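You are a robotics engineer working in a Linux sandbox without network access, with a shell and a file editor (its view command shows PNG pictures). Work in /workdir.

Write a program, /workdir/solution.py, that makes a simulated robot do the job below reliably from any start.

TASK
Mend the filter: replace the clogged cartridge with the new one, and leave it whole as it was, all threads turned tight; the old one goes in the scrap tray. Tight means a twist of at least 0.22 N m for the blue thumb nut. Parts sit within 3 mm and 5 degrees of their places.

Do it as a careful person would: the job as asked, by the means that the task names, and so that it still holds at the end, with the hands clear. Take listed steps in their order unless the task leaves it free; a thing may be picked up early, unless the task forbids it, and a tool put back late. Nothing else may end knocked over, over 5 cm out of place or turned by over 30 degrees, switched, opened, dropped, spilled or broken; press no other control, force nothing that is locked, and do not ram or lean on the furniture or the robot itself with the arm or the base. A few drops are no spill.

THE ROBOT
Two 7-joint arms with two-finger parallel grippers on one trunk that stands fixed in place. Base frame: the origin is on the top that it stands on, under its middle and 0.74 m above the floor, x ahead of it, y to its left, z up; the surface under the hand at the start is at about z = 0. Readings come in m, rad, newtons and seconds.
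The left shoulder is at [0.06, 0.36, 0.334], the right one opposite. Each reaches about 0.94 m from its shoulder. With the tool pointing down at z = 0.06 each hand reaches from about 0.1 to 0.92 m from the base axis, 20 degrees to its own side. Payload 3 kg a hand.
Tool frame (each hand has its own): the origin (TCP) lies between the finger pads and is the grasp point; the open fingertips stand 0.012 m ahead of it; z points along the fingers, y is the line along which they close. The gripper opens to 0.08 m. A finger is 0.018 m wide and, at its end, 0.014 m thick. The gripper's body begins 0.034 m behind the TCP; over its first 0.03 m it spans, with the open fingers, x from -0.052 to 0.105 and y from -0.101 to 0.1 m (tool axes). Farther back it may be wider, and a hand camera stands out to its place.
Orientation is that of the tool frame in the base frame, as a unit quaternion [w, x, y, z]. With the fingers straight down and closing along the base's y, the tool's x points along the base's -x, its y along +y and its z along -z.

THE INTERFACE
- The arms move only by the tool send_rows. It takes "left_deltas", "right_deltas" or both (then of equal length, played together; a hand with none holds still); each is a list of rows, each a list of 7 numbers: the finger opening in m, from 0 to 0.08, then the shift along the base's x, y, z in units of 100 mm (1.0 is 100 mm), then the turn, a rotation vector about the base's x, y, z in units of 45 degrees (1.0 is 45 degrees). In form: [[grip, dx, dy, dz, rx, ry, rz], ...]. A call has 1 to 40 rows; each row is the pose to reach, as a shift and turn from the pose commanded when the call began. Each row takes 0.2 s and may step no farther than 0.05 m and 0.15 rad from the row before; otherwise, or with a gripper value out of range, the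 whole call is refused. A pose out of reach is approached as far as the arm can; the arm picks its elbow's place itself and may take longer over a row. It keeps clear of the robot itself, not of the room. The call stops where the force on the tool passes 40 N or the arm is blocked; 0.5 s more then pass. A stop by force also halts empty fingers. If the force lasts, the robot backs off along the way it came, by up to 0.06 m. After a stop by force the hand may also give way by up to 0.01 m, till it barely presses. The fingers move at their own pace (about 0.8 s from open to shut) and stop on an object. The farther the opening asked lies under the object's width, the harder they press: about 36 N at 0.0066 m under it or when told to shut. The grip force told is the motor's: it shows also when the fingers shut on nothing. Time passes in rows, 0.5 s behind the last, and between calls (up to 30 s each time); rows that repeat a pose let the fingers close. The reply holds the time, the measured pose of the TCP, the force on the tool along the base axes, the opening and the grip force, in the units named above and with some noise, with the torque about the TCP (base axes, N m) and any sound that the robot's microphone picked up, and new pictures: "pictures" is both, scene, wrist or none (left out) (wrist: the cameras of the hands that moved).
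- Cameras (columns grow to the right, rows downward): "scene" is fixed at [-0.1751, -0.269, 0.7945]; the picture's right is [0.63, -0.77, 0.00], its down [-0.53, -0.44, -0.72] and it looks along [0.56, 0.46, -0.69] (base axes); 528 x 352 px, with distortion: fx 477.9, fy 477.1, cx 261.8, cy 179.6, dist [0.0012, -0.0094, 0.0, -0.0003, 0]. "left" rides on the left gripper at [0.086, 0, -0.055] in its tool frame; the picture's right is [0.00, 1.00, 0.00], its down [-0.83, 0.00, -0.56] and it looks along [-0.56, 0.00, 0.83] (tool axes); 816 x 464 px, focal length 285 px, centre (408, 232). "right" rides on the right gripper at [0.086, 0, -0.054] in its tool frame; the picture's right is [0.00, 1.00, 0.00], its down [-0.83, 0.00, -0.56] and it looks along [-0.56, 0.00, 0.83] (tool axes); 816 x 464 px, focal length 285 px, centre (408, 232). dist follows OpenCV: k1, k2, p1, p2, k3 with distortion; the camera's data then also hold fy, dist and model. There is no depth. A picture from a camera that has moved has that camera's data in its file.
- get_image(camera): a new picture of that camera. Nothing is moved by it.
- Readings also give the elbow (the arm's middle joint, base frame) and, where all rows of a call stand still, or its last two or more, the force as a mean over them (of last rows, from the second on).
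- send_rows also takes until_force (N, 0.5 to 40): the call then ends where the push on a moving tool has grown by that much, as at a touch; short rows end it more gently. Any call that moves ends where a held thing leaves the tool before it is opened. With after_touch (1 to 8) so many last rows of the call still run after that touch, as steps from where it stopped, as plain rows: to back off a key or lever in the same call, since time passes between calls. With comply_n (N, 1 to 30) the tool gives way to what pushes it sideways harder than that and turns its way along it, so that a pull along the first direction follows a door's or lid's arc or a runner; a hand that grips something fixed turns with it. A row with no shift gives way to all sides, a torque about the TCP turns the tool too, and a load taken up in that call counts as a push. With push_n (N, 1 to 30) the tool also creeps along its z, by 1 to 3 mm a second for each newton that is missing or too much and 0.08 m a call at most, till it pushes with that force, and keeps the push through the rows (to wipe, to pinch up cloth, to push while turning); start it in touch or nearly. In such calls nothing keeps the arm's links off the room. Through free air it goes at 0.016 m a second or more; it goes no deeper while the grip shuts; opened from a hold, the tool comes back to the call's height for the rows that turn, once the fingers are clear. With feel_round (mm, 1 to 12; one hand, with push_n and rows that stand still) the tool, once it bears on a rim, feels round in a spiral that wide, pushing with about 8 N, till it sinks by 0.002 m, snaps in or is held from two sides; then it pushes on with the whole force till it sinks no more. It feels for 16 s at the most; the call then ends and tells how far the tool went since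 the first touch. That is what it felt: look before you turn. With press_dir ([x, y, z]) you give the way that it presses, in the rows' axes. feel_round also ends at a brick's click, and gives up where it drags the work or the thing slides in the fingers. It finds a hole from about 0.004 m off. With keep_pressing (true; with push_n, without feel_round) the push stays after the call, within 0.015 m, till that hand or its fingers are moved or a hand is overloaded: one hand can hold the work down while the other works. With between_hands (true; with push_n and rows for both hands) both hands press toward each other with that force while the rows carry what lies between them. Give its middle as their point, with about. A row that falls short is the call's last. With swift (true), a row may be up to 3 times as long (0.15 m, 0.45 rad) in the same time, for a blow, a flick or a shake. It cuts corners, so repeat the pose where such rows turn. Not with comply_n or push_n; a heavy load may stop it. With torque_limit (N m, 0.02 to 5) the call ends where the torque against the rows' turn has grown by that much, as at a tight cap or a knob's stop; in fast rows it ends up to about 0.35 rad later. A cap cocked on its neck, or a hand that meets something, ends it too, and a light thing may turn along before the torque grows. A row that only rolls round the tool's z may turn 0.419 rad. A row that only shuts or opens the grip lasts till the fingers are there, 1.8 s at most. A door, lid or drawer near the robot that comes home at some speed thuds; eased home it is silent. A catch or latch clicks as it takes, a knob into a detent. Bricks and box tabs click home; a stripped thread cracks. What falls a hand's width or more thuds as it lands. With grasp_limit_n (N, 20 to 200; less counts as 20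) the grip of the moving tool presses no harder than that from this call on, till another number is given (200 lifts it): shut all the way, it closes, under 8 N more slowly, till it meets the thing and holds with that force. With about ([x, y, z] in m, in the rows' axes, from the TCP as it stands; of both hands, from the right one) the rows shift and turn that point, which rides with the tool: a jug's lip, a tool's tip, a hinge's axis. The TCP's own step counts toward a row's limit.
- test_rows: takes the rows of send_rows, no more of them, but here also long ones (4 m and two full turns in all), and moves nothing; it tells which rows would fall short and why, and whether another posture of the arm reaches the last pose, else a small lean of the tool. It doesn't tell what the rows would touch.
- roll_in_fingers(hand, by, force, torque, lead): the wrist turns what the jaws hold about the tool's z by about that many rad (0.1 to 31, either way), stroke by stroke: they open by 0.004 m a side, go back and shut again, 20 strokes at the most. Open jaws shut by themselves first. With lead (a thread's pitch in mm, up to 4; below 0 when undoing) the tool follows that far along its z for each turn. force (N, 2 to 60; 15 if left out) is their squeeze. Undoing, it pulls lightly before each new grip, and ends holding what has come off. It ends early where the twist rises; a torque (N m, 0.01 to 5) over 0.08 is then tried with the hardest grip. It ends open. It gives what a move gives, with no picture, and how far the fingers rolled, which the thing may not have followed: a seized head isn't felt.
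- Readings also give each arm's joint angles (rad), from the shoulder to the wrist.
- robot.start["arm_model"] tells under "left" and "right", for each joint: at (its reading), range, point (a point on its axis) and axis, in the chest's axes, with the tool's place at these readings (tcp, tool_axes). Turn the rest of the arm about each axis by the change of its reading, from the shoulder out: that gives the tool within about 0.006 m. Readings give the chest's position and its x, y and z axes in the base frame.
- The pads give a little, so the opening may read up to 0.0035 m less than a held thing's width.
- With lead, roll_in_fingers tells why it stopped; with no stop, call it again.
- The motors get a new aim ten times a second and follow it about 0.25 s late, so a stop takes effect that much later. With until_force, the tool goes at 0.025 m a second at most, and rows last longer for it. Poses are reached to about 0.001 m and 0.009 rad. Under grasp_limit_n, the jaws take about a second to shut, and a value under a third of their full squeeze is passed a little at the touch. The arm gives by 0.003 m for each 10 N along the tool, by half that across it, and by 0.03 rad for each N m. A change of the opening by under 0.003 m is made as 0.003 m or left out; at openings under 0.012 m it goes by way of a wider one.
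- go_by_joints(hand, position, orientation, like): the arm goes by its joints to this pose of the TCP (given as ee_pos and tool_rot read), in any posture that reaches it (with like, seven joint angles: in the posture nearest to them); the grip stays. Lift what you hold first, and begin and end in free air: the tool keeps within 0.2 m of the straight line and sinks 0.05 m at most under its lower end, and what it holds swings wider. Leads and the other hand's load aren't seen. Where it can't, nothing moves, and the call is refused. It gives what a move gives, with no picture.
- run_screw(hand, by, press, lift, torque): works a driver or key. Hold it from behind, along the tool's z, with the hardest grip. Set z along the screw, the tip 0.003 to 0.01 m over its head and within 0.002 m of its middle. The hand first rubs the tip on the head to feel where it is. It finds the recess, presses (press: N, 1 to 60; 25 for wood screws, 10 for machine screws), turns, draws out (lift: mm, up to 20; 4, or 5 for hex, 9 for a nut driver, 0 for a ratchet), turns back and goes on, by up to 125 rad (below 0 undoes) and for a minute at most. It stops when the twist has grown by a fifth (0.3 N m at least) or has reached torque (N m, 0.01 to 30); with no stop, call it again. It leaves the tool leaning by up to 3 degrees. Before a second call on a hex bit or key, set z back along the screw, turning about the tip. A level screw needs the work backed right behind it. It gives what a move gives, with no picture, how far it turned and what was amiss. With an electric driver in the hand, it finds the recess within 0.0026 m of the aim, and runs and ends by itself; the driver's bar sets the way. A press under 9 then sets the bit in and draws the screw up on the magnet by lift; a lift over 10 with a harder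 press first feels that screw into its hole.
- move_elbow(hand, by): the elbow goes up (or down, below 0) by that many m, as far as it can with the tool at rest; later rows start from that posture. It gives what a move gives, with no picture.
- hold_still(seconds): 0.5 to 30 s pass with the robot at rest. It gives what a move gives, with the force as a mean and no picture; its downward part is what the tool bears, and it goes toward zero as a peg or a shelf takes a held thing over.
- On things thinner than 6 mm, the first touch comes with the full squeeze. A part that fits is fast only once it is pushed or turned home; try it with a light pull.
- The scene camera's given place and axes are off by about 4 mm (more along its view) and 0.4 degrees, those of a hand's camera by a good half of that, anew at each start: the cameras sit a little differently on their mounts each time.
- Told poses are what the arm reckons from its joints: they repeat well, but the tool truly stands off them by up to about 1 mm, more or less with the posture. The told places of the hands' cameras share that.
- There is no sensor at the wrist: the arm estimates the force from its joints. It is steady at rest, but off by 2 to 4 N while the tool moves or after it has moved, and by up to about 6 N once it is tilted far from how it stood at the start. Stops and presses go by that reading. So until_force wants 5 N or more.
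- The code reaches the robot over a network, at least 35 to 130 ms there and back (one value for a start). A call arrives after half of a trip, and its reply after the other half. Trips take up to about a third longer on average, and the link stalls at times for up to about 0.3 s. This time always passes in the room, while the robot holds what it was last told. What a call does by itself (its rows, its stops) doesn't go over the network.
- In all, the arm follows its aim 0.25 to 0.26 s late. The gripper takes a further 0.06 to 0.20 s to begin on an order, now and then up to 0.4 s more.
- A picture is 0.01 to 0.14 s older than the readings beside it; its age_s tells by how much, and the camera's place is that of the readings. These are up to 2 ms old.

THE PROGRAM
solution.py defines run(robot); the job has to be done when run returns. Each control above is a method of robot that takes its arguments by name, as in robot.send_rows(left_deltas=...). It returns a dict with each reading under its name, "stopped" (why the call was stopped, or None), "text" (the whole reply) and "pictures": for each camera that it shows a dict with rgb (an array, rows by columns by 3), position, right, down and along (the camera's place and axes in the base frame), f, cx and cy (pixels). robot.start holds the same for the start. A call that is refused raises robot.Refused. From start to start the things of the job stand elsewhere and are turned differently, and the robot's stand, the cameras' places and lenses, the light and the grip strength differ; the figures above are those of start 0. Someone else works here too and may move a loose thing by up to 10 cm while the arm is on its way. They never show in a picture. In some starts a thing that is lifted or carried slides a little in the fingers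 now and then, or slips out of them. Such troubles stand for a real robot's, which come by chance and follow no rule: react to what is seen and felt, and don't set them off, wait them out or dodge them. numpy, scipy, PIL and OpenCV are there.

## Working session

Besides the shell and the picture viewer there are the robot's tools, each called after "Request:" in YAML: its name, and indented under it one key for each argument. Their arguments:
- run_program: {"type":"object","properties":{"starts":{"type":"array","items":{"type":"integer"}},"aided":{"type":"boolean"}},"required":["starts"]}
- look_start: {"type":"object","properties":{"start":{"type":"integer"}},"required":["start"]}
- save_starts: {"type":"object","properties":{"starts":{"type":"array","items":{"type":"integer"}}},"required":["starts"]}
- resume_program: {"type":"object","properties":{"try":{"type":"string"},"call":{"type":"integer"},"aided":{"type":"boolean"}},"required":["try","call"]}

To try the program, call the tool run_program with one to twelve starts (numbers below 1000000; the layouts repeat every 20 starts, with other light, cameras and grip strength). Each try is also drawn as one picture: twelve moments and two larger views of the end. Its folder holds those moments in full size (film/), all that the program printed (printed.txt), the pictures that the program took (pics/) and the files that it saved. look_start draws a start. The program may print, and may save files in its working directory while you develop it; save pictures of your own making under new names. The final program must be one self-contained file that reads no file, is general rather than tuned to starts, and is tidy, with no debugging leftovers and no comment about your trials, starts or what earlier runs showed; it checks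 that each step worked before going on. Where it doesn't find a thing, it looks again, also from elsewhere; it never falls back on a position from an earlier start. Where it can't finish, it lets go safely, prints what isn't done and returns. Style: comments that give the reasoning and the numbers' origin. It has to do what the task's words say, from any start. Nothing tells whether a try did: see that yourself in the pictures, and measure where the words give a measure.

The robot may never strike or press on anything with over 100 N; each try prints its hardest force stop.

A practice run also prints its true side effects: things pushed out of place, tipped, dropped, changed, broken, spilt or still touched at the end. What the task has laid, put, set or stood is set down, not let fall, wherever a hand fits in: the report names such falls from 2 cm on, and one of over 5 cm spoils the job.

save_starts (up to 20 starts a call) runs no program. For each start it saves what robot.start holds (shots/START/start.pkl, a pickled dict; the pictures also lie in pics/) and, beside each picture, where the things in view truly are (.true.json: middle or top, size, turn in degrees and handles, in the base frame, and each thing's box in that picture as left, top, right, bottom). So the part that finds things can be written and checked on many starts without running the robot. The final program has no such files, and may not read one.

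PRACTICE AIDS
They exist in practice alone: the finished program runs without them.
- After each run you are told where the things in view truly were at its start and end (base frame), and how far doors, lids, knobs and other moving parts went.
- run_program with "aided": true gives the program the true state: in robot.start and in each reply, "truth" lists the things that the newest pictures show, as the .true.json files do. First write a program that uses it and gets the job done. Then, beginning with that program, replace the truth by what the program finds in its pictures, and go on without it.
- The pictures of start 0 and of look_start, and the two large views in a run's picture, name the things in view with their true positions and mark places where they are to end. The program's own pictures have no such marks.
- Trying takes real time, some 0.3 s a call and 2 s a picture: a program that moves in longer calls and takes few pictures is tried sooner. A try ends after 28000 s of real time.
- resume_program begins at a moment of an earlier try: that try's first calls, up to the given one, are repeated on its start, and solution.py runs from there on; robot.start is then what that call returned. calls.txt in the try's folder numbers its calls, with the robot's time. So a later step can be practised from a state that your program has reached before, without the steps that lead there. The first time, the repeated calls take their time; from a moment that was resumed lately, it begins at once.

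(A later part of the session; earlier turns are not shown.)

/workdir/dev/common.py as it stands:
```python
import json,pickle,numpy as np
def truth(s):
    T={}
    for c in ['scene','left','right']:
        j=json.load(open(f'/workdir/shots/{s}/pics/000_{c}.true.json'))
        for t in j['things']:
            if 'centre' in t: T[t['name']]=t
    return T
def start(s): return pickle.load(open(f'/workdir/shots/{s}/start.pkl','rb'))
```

View /workdir/dev/m_scene.png

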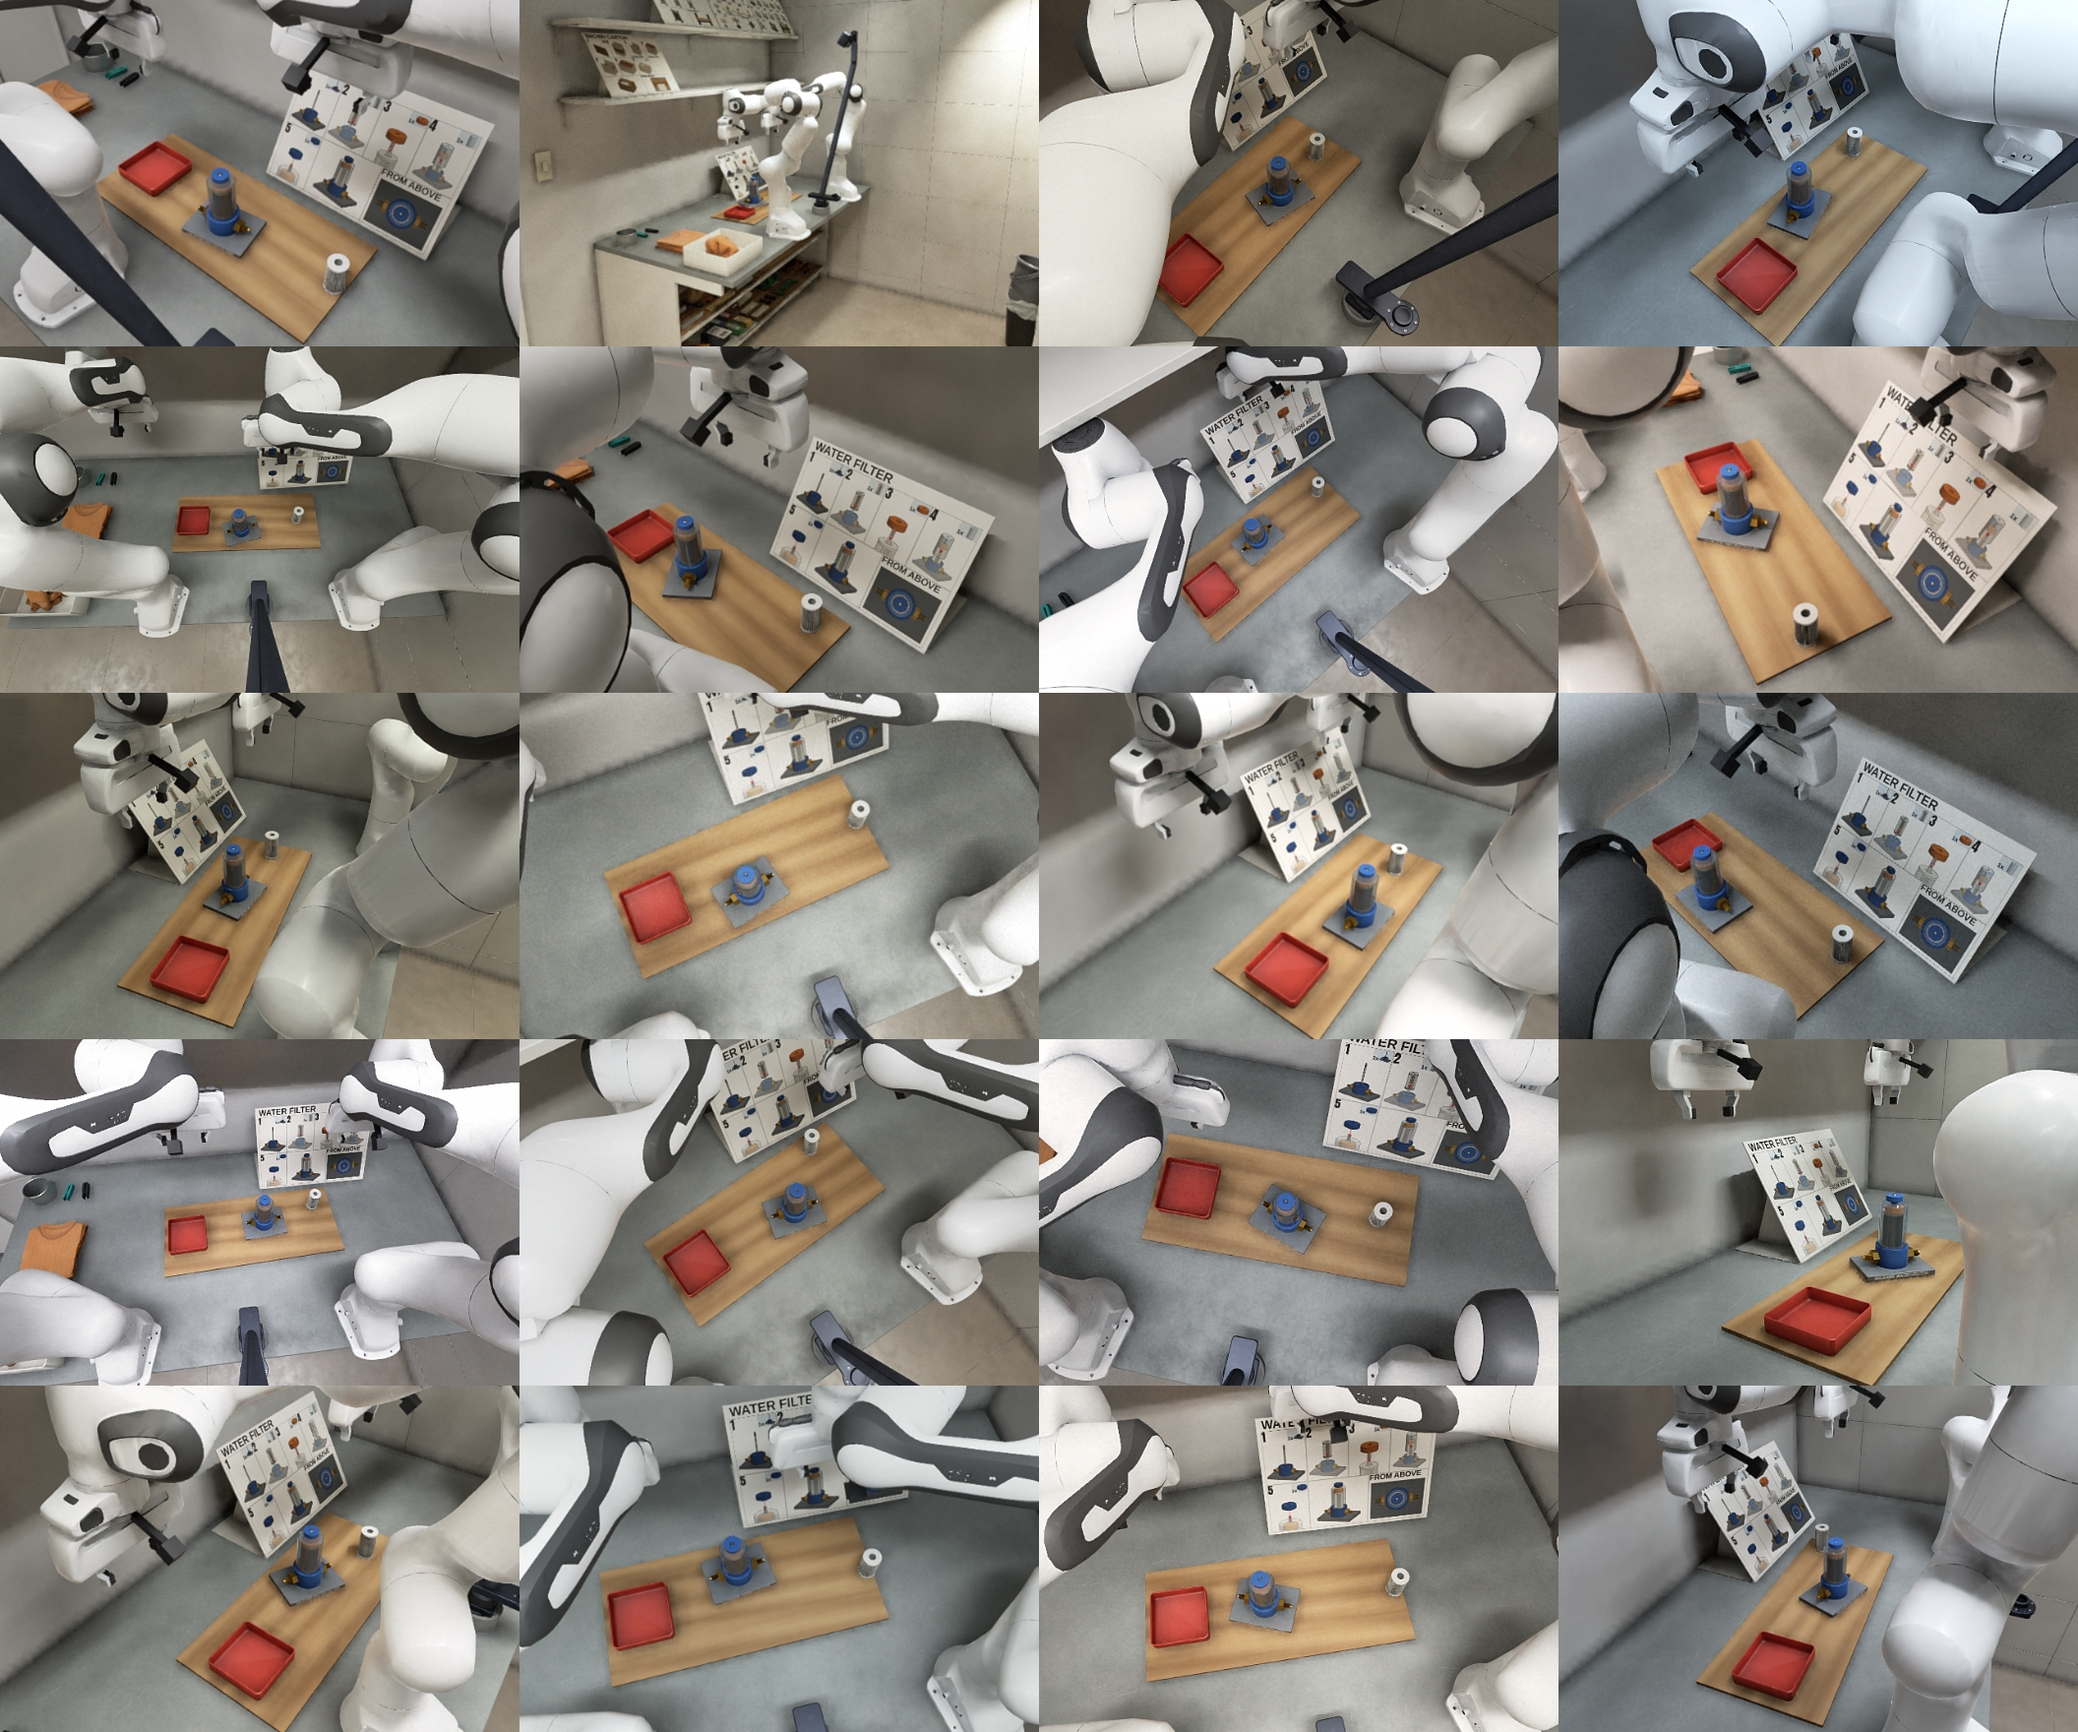

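View /workdir/dev/m_right.png

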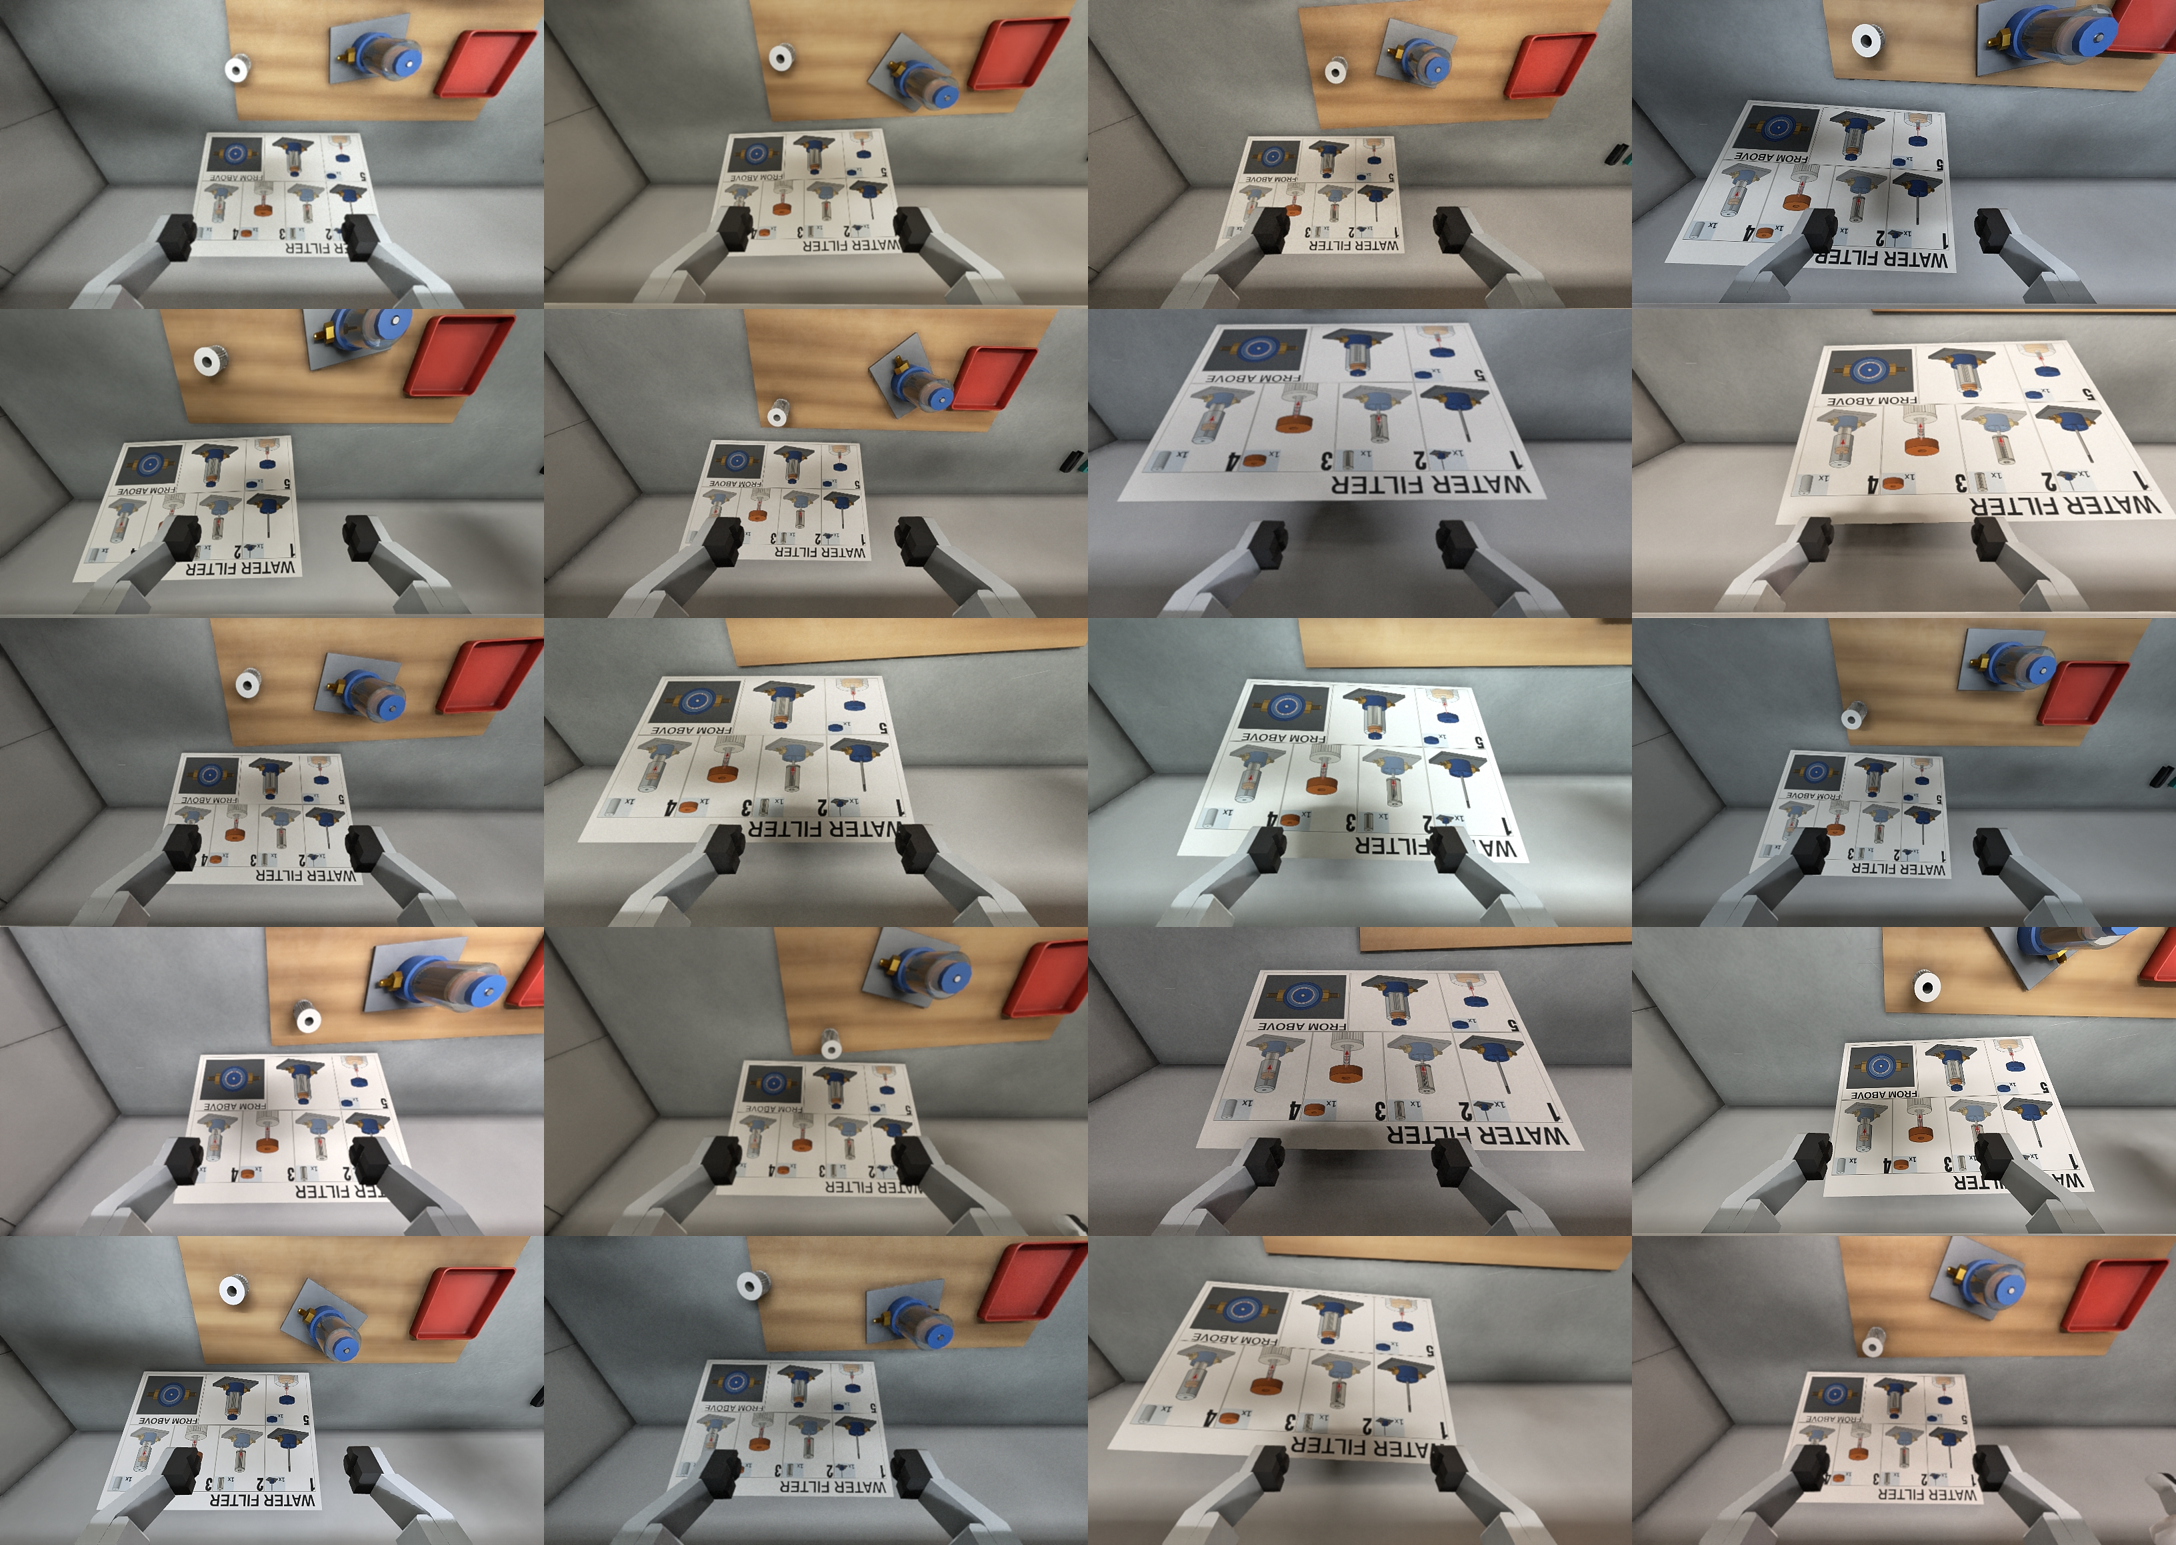

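```bash
cd /workdir && python3 -c "
import sys; sys.path.insert(0,'dev')
from common import *
from PIL import Image
im=Image.fromarray(start(7)['pictures']['right']['rgb']).rotate(180).crop((0,120,640,430)).resize((1920,930),Image.LANCZOS); im.save('dev/a.png')
a=Image.fromarray(start(15)['pictures']['scene']['rgb']).crop((280,140,400,260)).resize((720,720),Image.LANCZOS)
b=Image.fromarray(start(12)['pictures']['right']['rgb']).crop((530,0,790,140)).resize((1300,700),Image.LANCZOS)
M=Image.new('RGB',(2020,720)); M.paste(a,(0,0)); M.paste(b,(720,0)); M.save('dev/b.png')
"
```

```text
(no output)
```

View /workdir/dev/a.png

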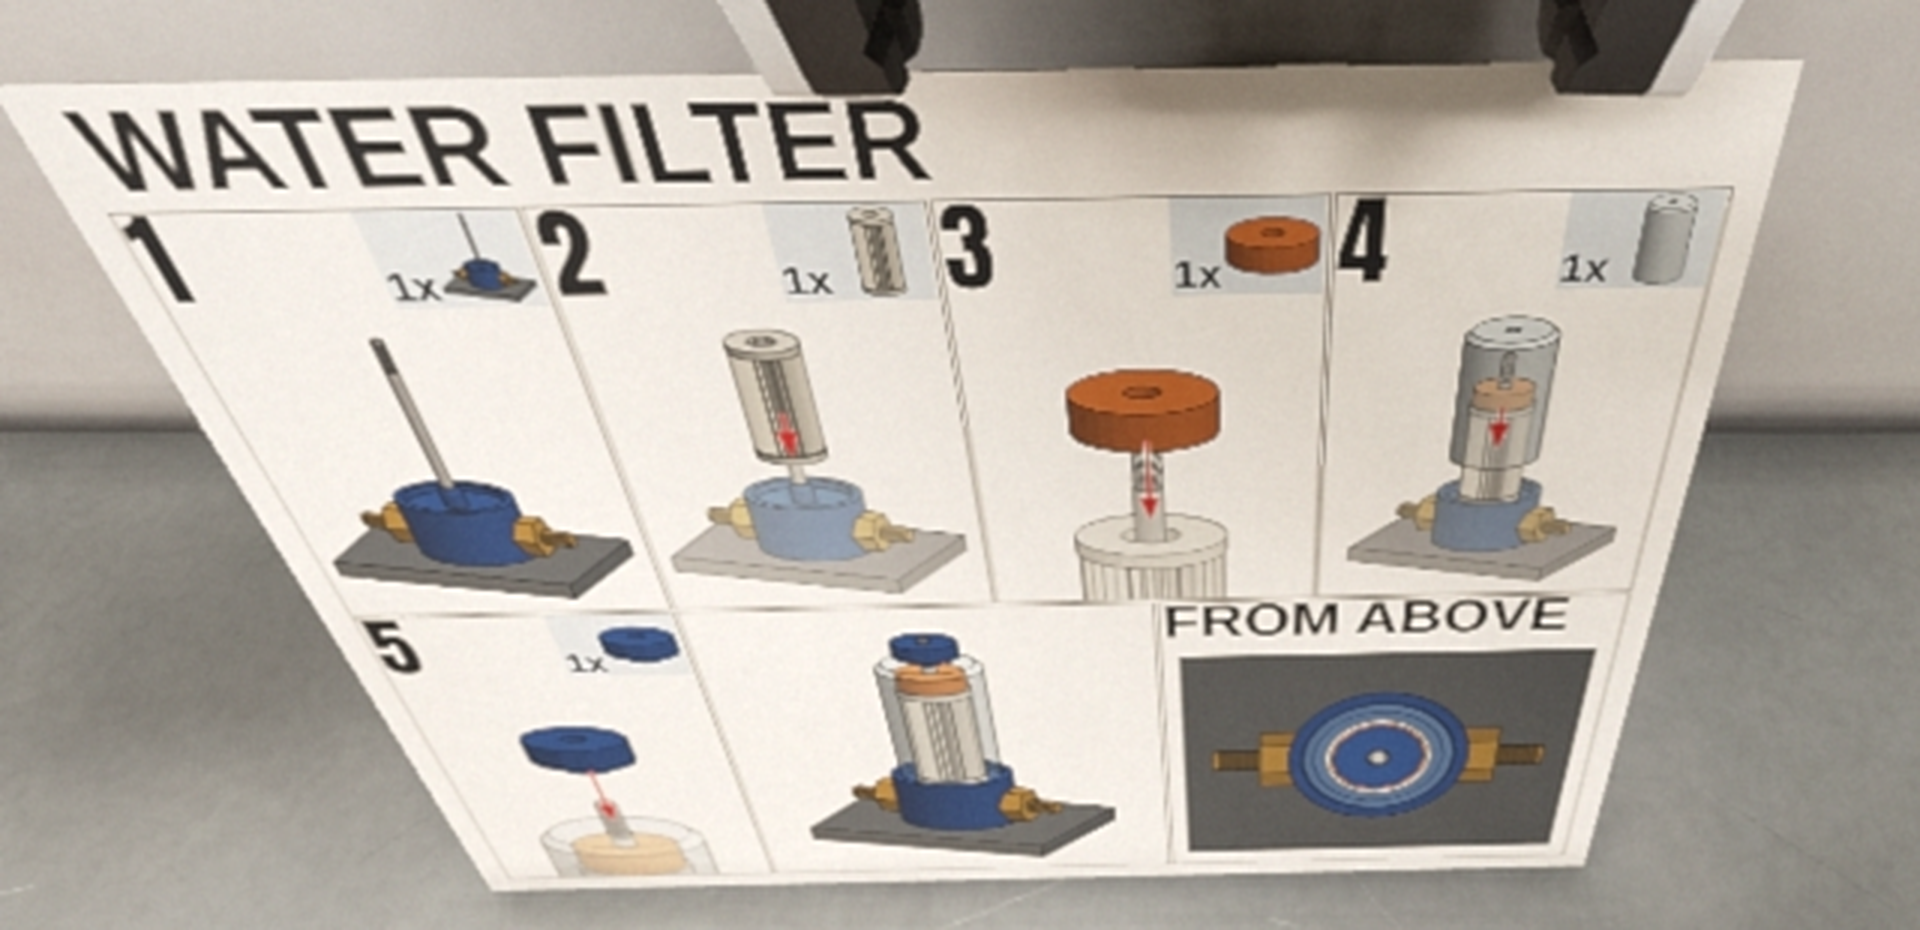

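View /workdir/dev/b.png

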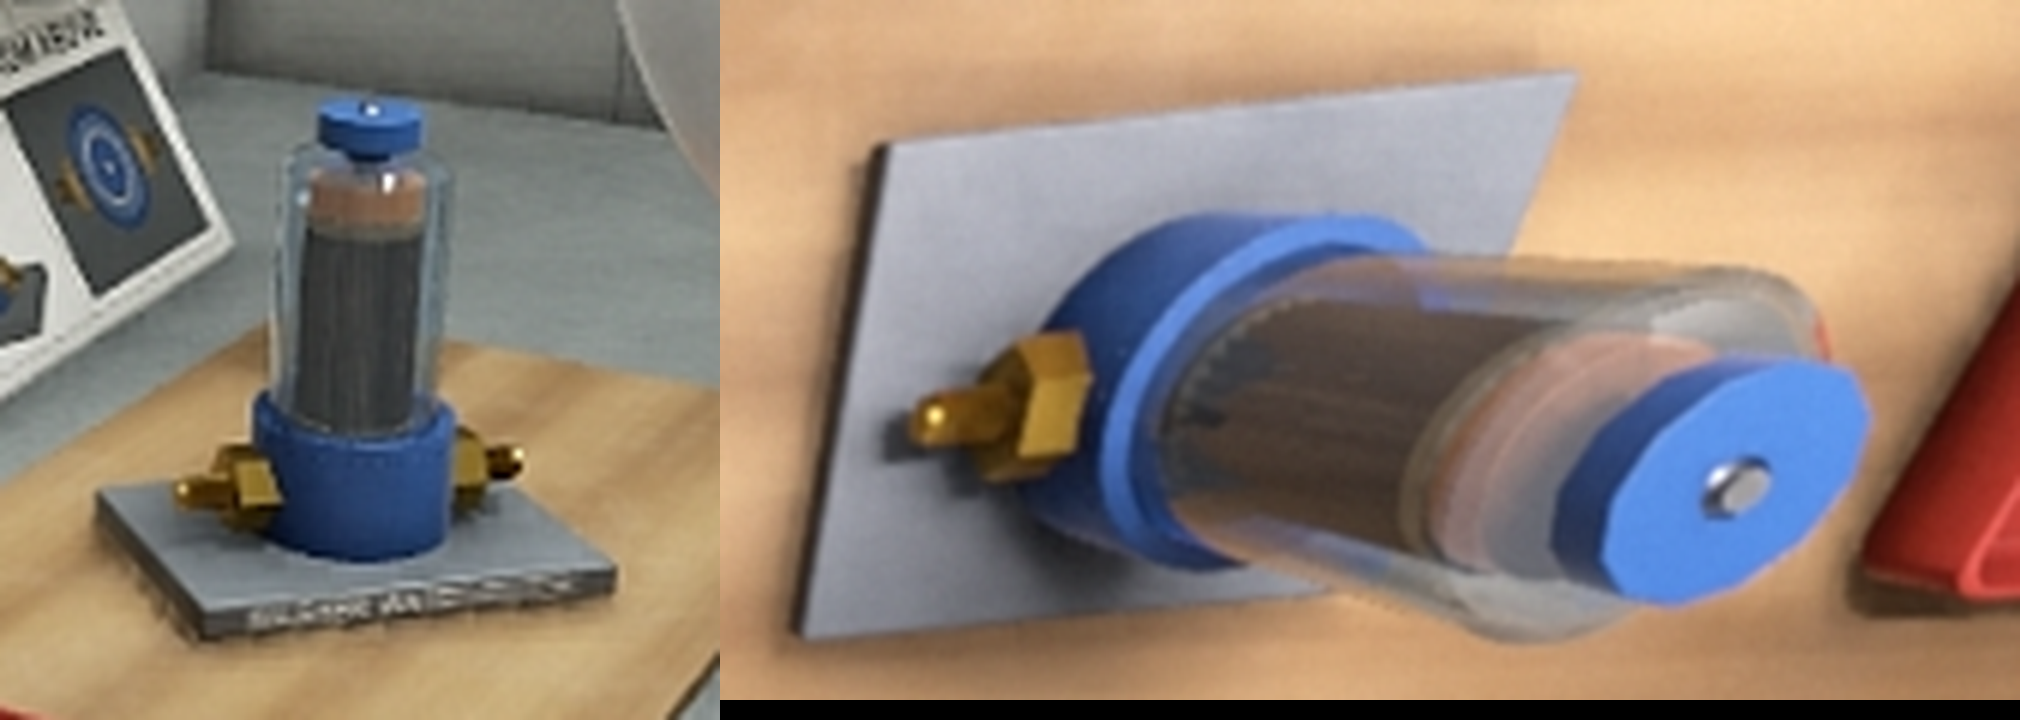

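```bash
cd /workdir && cat > dev/lib0.py <<'E'
import numpy as np, pickle, json
from scipy.spatial.transform import Rotation as Rot

def quat_R(q): return Rot.from_quat([q[1],q[2],q[3],q[0]]).as_matrix()
def R_quat(R):
    x,y,z,w=Rot.from_matrix(R).as_quat(); return [float(w),float(x),float(y),float(z)]
DOWN=np.diag([-1.,1.,-1.])
def ori(yaw=0,tilt=0):
    return Rot.from_euler('z',yaw,degrees=True).as_matrix()@Rot.from_euler('y',tilt,degrees=True).as_matrix()@DOWN

class Rig:
    def __init__(s,robot):
        s.robot=robot; s.r=dict(robot.start); s.grip={h:min(.08,s.r[h+'_gripper_width']) for h in('left','right')}; s.n=0; s.log=[]
    def take(s,r,show=None):
        s.r.update(r); 
        if show: print('---',show); print('\n'.join(l for l in r['text'].split('\n') if not l.startswith(('chest','right_' if 'R:' not in show else 'left_'))))
        return r
    def p(s,h): return np.array(s.r[h+'_ee_pos'],float)
    def R(s,h): return quat_R(s.r[h+'_tool_rot'])
    def f(s,h): return np.array(s.r[h+'_contact_force'],float)
    def rows(s,h,d,rv=(0,0,0),grip=None,step=.03,astep=.12,hold=0,show=None,**kw):
        if grip is not None: s.grip[h]=grip
        d=np.array(d,float); rv=np.array(rv,float)
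        n=int(min(40-hold,max(1,np.ceil(np.linalg.norm(d)/step),np.ceil(np.linalg.norm(rv)/astep))))
        rows=[[s.grip[h],*(d*min(k,n)/n/.1),*(rv*min(k,n)/n/(np.pi/4))] for k in range(1,n+1+hold)]
        rows=[[float(x) for x in r] for r in rows]
        kw.setdefault('pictures','none')
        return s.take(s.robot.send_rows(**{h+'_deltas':rows},**kw),show)
    def go(s,h,p=None,R=None,**kw):
        p=s.p(h) if p is None else np.array(p,float); R=s.R(h) if R is None else R
        r=s.rows(h,p-s.p(h),Rot.from_matrix(R@s.R(h).T).as_rotvec(),**kw)
        print('go',h,np.round(p,4),'err',np.round((s.p(h)-p)*1000,1),'rot',np.round(np.degrees(Rot.from_matrix(s.R(h)@R.T).as_rotvec()),2),'F',s.f(h),'w',s.r[h+'_gripper_width'],'stop',r['stopped'],'t',s.r['t'])
        return r
    def shot(s,cam,tag=''):
        r=s.robot.get_image(camera=cam); s.r.update({k:v for k,v in r.items() if k!='pictures'})
        pic=r['pictures'][cam]
        s.n+=1
        pickle.dump({'pic':pic,'r':{k:v for k,v in s.r.items() if k not in('pictures','arm_model')},'cam':cam},open(f'shot_{s.n:03d}_{cam}_{tag}.pkl','wb'))
        return pic
    def truth(s,name):
        t=s.r['truth']
        t=t['things'] if isinstance(t,dict) else t
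        for x in t:
            if x['name']==name and 'centre' in x: return x
E
cat > dev/e1.py <<'E'
def run(robot):
    g=Rig(robot)
    print(robot.start['truth'])
    print([m for m in dir(robot) if not m.startswith('_')])
    c=np.array(g.truth('blue thumb nut')['centre'])
    g.go('right',[0.35,-0.33,0.40],show='R: park')
    g.go('left',[c[0],c[1],0.30],ori(0),show='above')
    g.shot('left','above')
    for yaw in (0,-60,-120,60):
        g.go('left',[c[0],c[1],0.21],ori(yaw))
        g.go('left',[c[0],c[1],0.21],ori(yaw))
        print(g.r['left_joint angles'])
        g.shot('left',f'yaw{yaw}')
    g.go('left',[c[0],c[1],0.21],ori(0))
    g.go('left',[c[0],c[1],0.170],ori(0),step=.01)
    g.go('left',[c[0],c[1],0.170],ori(0),step=.01)
    g.shot('left','atnut')
    print(g.r.keys()); print(g.r['text'])
    g.rows('left',[0,0,0],grip=0.0,hold=3,show='shut')
    g.shot('left','shut')
    g.rows('left',[0,0,0],[0,0,0.5],astep=0.05,show='undo')
    g.shot('left','undo')
    print(g.r['truth'])
    r=g.take(robot.roll_in_fingers(hand='left',by=-6.28,force=20,lead=-1.25),'roll')
    print({k:v for k,v in r.items() if k not in('text',)})
    g.shot('left','roll1')
    print(g.r['truth'])
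E
cat dev/lib0.py dev/e1.py > solution.py
```

```text
(no output)
```

Request:
run_program:
  starts: [0]
  aided: true

```text
start 0: the program ran to its end; ended at 64 s after 25 calls; force stops 0; side effects: none; picture: runs/002_start0/film.png
truly, at the start (base frame, m): filter head middle [0.294, 0.206, 0.092], turned -81.0 degrees; new cartridge middle [0.319, -0.058, 0.048], turned 34.0 degrees; pressure plate middle [0.294, 0.206, 0.143], turned -81.0 degrees; filter dome middle [0.294, 0.206, 0.108], turned -81.0 degrees; blue thumb nut middle [0.294, 0.206, 0.164], turned -81.0 degrees; clogged cartridge middle [0.294, 0.206, 0.098], turned -81.0 degrees; scrap tray top [0.321, 0.455, 0.013], turned 90.0 degrees; scrap tray middle [0.321, 0.455, 0.024], turned -90.0 degrees; filter board middle [0.321, 0.23, 0.005], turned -90.0 degrees; filter leaflet middle [0.59, 0.04, 0.133], turned -90.0 degrees
truly, at the end (base frame, m): filter head middle [0.294, 0.206, 0.092], turned -81.0 degrees; new cartridge middle [0.319, -0.058, 0.048], turned 34.0 degrees; pressure plate middle [0.294, 0.206, 0.143], turned -81.0 degrees; filter dome middle [0.294, 0.206, 0.108], turned -81.0 degrees; blue thumb nut middle [0.294, 0.206, 0.165], turned -51.0 degrees; clogged cartridge middle [0.294, 0.206, 0.098], turned -81.0 degrees; scrap tray top [0.321, 0.455, 0.013], turned 90.0 degrees; filter board middle [0.321, 0.23, 0.005], turned -90.0 degrees; scrap tray middle [0.321, 0.455, 0.024], turned -90.0 degrees; filter leaflet middle [0.59, 0.04, 0.133], turned -90.0 degrees
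 'pressure plate', 'centre': [0.294, 0.206, 0.143], 'size': [0.038, 0.038, 0.012], 'yaw': -81.0, 'tilt': 0, 'foot_top_z': [0.137, 0.149]}, {'name': 'filter dome', 'centre': [0.294, 0.206, 0.108], 'size': [0.058, 0.058, 0.097], 'yaw': -81.0, 'tilt': 0, 'foot_top_z': [0.059, 0.156]}, {'name': 'blue thumb nut', 'centre': [0.294, 0.206, 0.165], 'size': [0.036, 0.036, 0.016], 'yaw': -51.0, 'tilt': 0, 'foot_top_z': [0.157, 0.173]}, {'name': 'clogged cartridge', 'centre': [0.294, 0.206, 0.098], 'size': [0.041, 0.041, 0.078], 'yaw': -81.0, 'tilt': 0, 'foot_top_z': [0.059, 0.137]}, {'name': 'scrap tray', 'top': [0.321, 0.455, 0.013], 'size': [0.116, 0.116], 'yaw': 90.0}, {'name': 'filter board', 'centre': [0.321, 0.23, 0.005], 'size': [0.62, 0.27, 0.009], 'yaw': -90.0, 'tilt': 0, 'foot_top_z': [0.0, 0.009]}, {'name': 'scrap tray', 'centre': [0.321, 0.455, 0.024], 'size': [0.13, 0.13, 0.03], 'yaw': -90.0, 'tilt': 0, 'foot_top_z': [0.009, 0.039]}, {'name': 'filter leaflet', 'centre': [0.59, 0.04, 0.133], 'size': [0.42, 0.193, 0.265], 'yaw': -90.0, 'tilt': 0, 'foot_top_z': [0.0, 0.265]}], 'pictures': {}}
[{'name': 'filter head', 'centre': [0.294, 0.206, 0.092], 'size': [0.15, 0.11, 0.165], 'yaw': -81.0, 'tilt': 0, 'foot_top_z': [0.009, 0.174]}, {'name': 'new cartridge', 'centre': [0.319, -0.058, 0.048], 'size': [0.041, 0.041, 0.078], 'yaw': 34.0, 'tilt': 0, 'foot_top_z': [0.009, 0.087]}, {'name': 'pressure plate', 'centre': [0.294, 0.206, 0.143], 'size': [0.038, 0.038, 0.012], 'yaw': -81.0, 'tilt': 0, 'foot_top_z': [0.137, 0.149]}, {'name': 'filter dome', 'centre': [0.294, 0.206, 0.108], 'size': [0.058, 0.058, 0.097], 'yaw': -81.0, 'tilt': 0, 'foot_top_z': [0.059, 0.156]}, {'name': 'blue thumb nut', 'centre': [0.294, 0.206, 0.165], 'size': [0.036, 0.036, 0.016], 'yaw': -51.0, 'tilt':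 0, 'foot_top_z': [0.157, 0.173]}, {'name': 'clogged cartridge', 'centre': [0.294, 0.206, 0.098], 'size': [0.041, 0.041, 0.078], 'yaw': -81.0, 'tilt': 0, 'foot_top_z': [0.059, 0.137]}, {'name': 'scrap tray', 'top': [0.321, 0.455, 0.013], 'size': [0.116, 0.116], 'yaw': 90.0}, {'name': 'filter board', 'centre': [0.321, 0.23, 0.005], 'size': [0.62, 0.27, 0.009], 'yaw': -90.0, 'tilt': 0, 'foot_top_z': [0.0, 0.009]}, {'name': 'scrap tray', 'centre': [0.321, 0.455, 0.024], 'size': [0.13, 0.13, 0.03], 'yaw': -90.0, 'tilt': 0, 'foot_top_z': [0.009, 0.039]}, {'name': 'filter leaflet', 'centre': [0.59, 0.04, 0.133], 'size': [0.42, 0.193, 0.265], 'yaw': -90.0, 'tilt': 0, 'foot_top_z': [0.0, 0.265]}]
```

```bash
cd /workdir && ls -R runs/002_start0 | head -60; cut -c1-330 runs/002_start0/printed.txt; cat runs/002_start0/calls.txt | cut -c1-200
```

```text
runs/002_start0:
calls.txt
film
film.png
pics
printed.txt
shot_001_left_above.pkl
shot_002_left_yaw0.pkl
shot_003_left_yaw-60.pkl
shot_004_left_yaw-120.pkl
shot_005_left_yaw60.pkl
shot_006_left_atnut.pkl
shot_007_left_shut.pkl
shot_008_left_undo.pkl
shot_009_left_roll1.pkl
solution.py

runs/002_start0/film:
00_0s.png
01_5s.png
02_5s.png
03_11s.png
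04_11s.png
05_20s.png
06_20s.png
07_26s.png
08_26s.png
09_64s.png
10_64s.png
11_64s.png

runs/002_start0/pics:
000_left.json
000_left.png
000_right.json
000_right.png
000_scene.json
000_scene.png
004_left.json
004_left.png
007_left.json
007_left.png
011_left.json
011_left.png
014_left.json
014_left.png
018_left.json
018_left.png
023_left.json
023_left.png
025_left.json
025_left.png
027_left.json
027_left.png
030_left.json
030_left.png
[{'name': 'filter head', 'centre': [0.294, 0.206, 0.092], 'size': [0.15, 0.11, 0.165], 'yaw': -81.0, 'tilt': 0, 'foot_top_z': [0.009, 0.174]}, {'name': 'new cartridge', 'centre': [0.319, -0.058, 0.048], 'size': [0.041, 0.041, 0.078], 'yaw': 34.0, 'tilt': 0, 'foot_top_z': [0.009, 0.087]}, {'name': 'pressure plate', 'centre': [0.2
['Refused', 'start']
--- R: park
t: 3.0
right_ee_pos: [0.344, -0.1764, 0.4063]
right_tool_rot: [-0.002, -0.002, 1.0, 0.002]
right_contact_force: [-0.5, -2.4, 2.5]
right_torque: [0.31, -0.08, -0.14]
right_gripper_width: 0.0799
right_grasp_force: 0.0
right_joint angles: [0.543, -0.707, 0.023, 2.525, 0.019, 1.323, 0.553]
right_elbow: [-0.0629, -0.4319, 0.6279]
right joints allow a turn about the tool's z of: [2.269, -5.236]
the right forearm leant on something, up to 35 N
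stops so far: 1
stopped in row 8 (right hand): the arm was blocked (forearm on something outside); the commanded pose is now the measured one
go right [ 0.35 -0.33  0.4 ] err [ -6.  153.6   6.3] rot [0.23 0.23 0.23] F [-0.5 -2.4  2.5] w 0.0799 stop stopped in row 8 (right hand): the arm was blocked (forearm on something outside); the commanded pose is now the measured one t 3.0
--- above
t: 5.1
left_ee_pos: [0.2939, 0.2056, 0.2994]
left_tool_rot: [0.001, -0.001, 1.0, 0.002]
left_contact_force: [0.6, 0.0, 0.7]
left_torque: [0.01, 0.09, -0.04]
left_gripper_width: 0.0799
left_grasp_force: 0.1
left_joint angles: [0.475, -0.876, 0.112, 2.896, 0.091, 1.122, 0.508]
left_elbow: [-0.114, 0.4389, 0.5991]
left joints allow a turn about the tool's z of: [5.236, -2.269]
stops so far: 1
go left [0.294 0.206 0.3  ] err [-0.1 -0.4 -0.6] rot [ 0.23 -0.11  0.11] F [0.6 0.  0.7] w 0.0799 stop None t 5.1
go left [0.294 0.206 0.21 ] err [-0.5 -0.3  0.7] rot [ 0.   -0.11  0.  ] F [-0.2  0.3  0.4] w 0.0799 stop None t 6.7
go left [0.294 0.206 0.21 ] err [ 0.5  0.6 -0.3] rot [-0.34  0.34  0.  ] F [-0.2  0.3 -0.1] w 0.0799 stop None t 7.5
[0.223, -0.737, 0.456, 3.03, 0.417, 0.841, 0.283]
go left [0.294 0.206 0.21 ] err [ 0.   0.4 -0.1] rot [ 0.1  -0.06 -0.26] F [-0.6 -0.8  1. ] w 0.0799 stop None t 9.9
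go left [0.294 0.206 0.21 ] err [ 0.   0.4 -0.1] rot [ 0.2  -0.11 -0.1 ] F [-0.7 -0.8  0.8] w 0.0799 stop None t 10.7
[0.211, -0.745, 0.48, 3.032, 0.428, 0.843, -0.768]
go left [0.294 0.206 0.21 ] err [-0.4 -1.1  0.3] rot [-0.03  0.51  0.1 ] F [ 0.  -0.8 -0.8] w 0.0799 stop None t 13.1
go left [0.294 0.206 0.21 ] err [0.7 0.7 0.2] rot [-0.14 -0.21  0.26] F [ 0.6 -0.8 -0.9] w 0.0799 stop None t 13.9
[0.211, -0.749, 0.478, 3.033, 0.433, 0.841, -1.813]
go left [0.294 0.206 0.21 ] err [-0.5 -0.3 -0.1] rot [-0.14 -0.21 -0.1 ] F [ 0.7 -0.2 -1.1] w 0.0799 stop None t 20.0
go left [0.294 0.206 0.21 ] err [ 0.4  0.1 -0.1] rot [ 0.3   0.17 -0.25] F [ 0.7 -0.5 -0.8] w 0.0799 stop None t 20.7
[-0.267, -1.077, 1.023, 2.965, 0.946, 1.176, 0.939]
go left [0.294 0.206 0.21 ] err [ 0.1 -0.2  0.1] rot [0.11 0.23 0.  ] F [ 0.1 -1.3  0.3] w 0.0799 stop None t 23.2
go left [0.294 0.206 0.17 ] err [-0.7  0.4  0.1] rot [-0.23  0.    0.23] F [ 0.2 -0.2  0.6] w 0.0799 stop None t 24.8
go left [0.294 0.206 0.17 ] err [-0.1 -0.2  0. ] rot [-0.23 -0.11  0.23] F [0.2 0.2 0.5] w 0.0799 stop None t 25.5
dict_keys(['stopped', 'text', 't', 'left_ee_pos', 'left_tool_rot', 'left_contact_force', 'left_torque', 'left_gripper_width', 'left_grasp_force', 'left_joint angles', 'left_elbow', 'right_ee_pos', 'right_tool_rot', 'right_contact_force', 'right_torque', 'right_gripper_width', 'right_grasp_force', 'right_joint angles', 'right_elb
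taken
--- shut
t: 27.6
left_ee_pos: [0.2939, 0.2063, 0.1699]
left_tool_rot: [0.0, -0.002, 1.0, -0.001]
left_contact_force: [-2.2, 2.7, 1.0]
left_mean force: [-1.53, 2.09, 1.27]
left_torque: [-0.15, -0.15, -0.05]
left_gripper_width: 0.0348
left_grasp_force: 35.6
left_joint angles: [-0.159, -0.796, 0.997, 3.021, 0.909, 0.866, -0.023]
left_elbow: [-0.121, 0.261, 0.5871]
left joints allow a turn about the tool's z of: [3.665, -2.269]
stops so far: 1
--- undo
t: 30.2
left_ee_pos: [0.294, 0.2058, 0.17]
left_tool_rot: [0.0, -0.246, 0.969, -0.002]
left_contact_force: [0.0, -0.8, 0.9]
left_torque: [-0.11, -0.2, -0.02]
left_gripper_width: 0.0348
left_grasp_force: 35.8
left_joint angles: [-0.213, -0.855, 1.065, 3.011, 0.979, 0.923, 0.424]
left_elbow: [-0.1319, 0.2441, 0.5709]
left joints allow a turn about the tool's z of: [4.189, -1.745]
stops so far: 1
[{'name': 'filter head', 'centre': [0.294, 0.206, 0.092], 'size': [0.15, 0.11, 0.165], 'yaw': -81.0, 'tilt': 0, 'foot_top_z': [0.009, 0.174]}, {'name': 'new cartridge', 'centre': [0.319, -0.058, 0.048], 'size': [0.041, 0.041, 0.078], 'yaw': 34.0, 'tilt': 0, 'foot_top_z': [0.009, 0.087]}, {'name': 'pressure plate', 'centre': [0.2
--- roll
t: 63.8
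left_ee_pos: [0.2955, 0.2065, 0.1709]
left_tool_rot: [0.001, -0.245, 0.969, -0.002]
left_contact_force: [0.4, -0.4, 0.5]
left_mean force: [0.46, -0.52, 0.57]
left_torque: [0.03, -0.09, 0.06]
left_gripper_width: 0.054
left_grasp_force: 0.1
left_joint angles: [-0.138, -0.771, 0.963, 3.023, 0.876, 0.841, 0.487]
left_elbow: [-0.115, 0.2669, 0.593]
stops so far: 1
fingers rolled: -6.283
strokes: 3
{'stopped': None, 't': 63.8, 'left_ee_pos': [0.2955, 0.2065, 0.1709], 'left_tool_rot': [0.001, -0.245, 0.969, -0.002], 'left_contact_force': [0.4, -0.4, 0.5], 'left_mean force': [0.46, -0.52, 0.57], 'left_torque': [0.03, -0.09, 0.06], 'left_gripper_width': 0.054, 'left_grasp_force': 0.1, 'left_joint angles': [-0.138, -0.771, 0.9
[{'name': 'filter head', 'centre': [0.294, 0.206, 0.092], 'size': [0.15, 0.11, 0.165], 'yaw': -81.0, 'tilt': 0, 'foot_top_z': [0.009, 0.174]}, {'name': 'new cartridge', 'centre': [0.319, -0.058, 0.048], 'size': [0.041, 0.041, 0.078], 'yaw': 34.0, 'tilt': 0, 'foot_top_z': [0.009, 0.087]}, {'name': 'pressure plate', 'centre': [0.2
1 3.0 s send_rows
2 5.1 s send_rows
3 5.2 s get_image
4 6.7 s send_rows
5 7.5 s send_rows
6 7.5 s get_image
7 9.9 s send_rows
8 10.7 s send_rows
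9 10.8 s get_image
10 13.1 s send_rows
11 13.9 s send_rows
12 14.0 s get_image
13 20.0 s send_rows
14 20.7 s send_rows
15 20.8 s get_image
16 23.2 s send_rows
17 24.8 s send_rows
18 25.5 s send_rows
19 25.6 s get_image
20 27.6 s send_rows
21 27.6 s get_image
22 30.2 s send_rows
23 30.3 s get_image
24 63.8 s roll_in_fingers
25 63.8 s get_image
```

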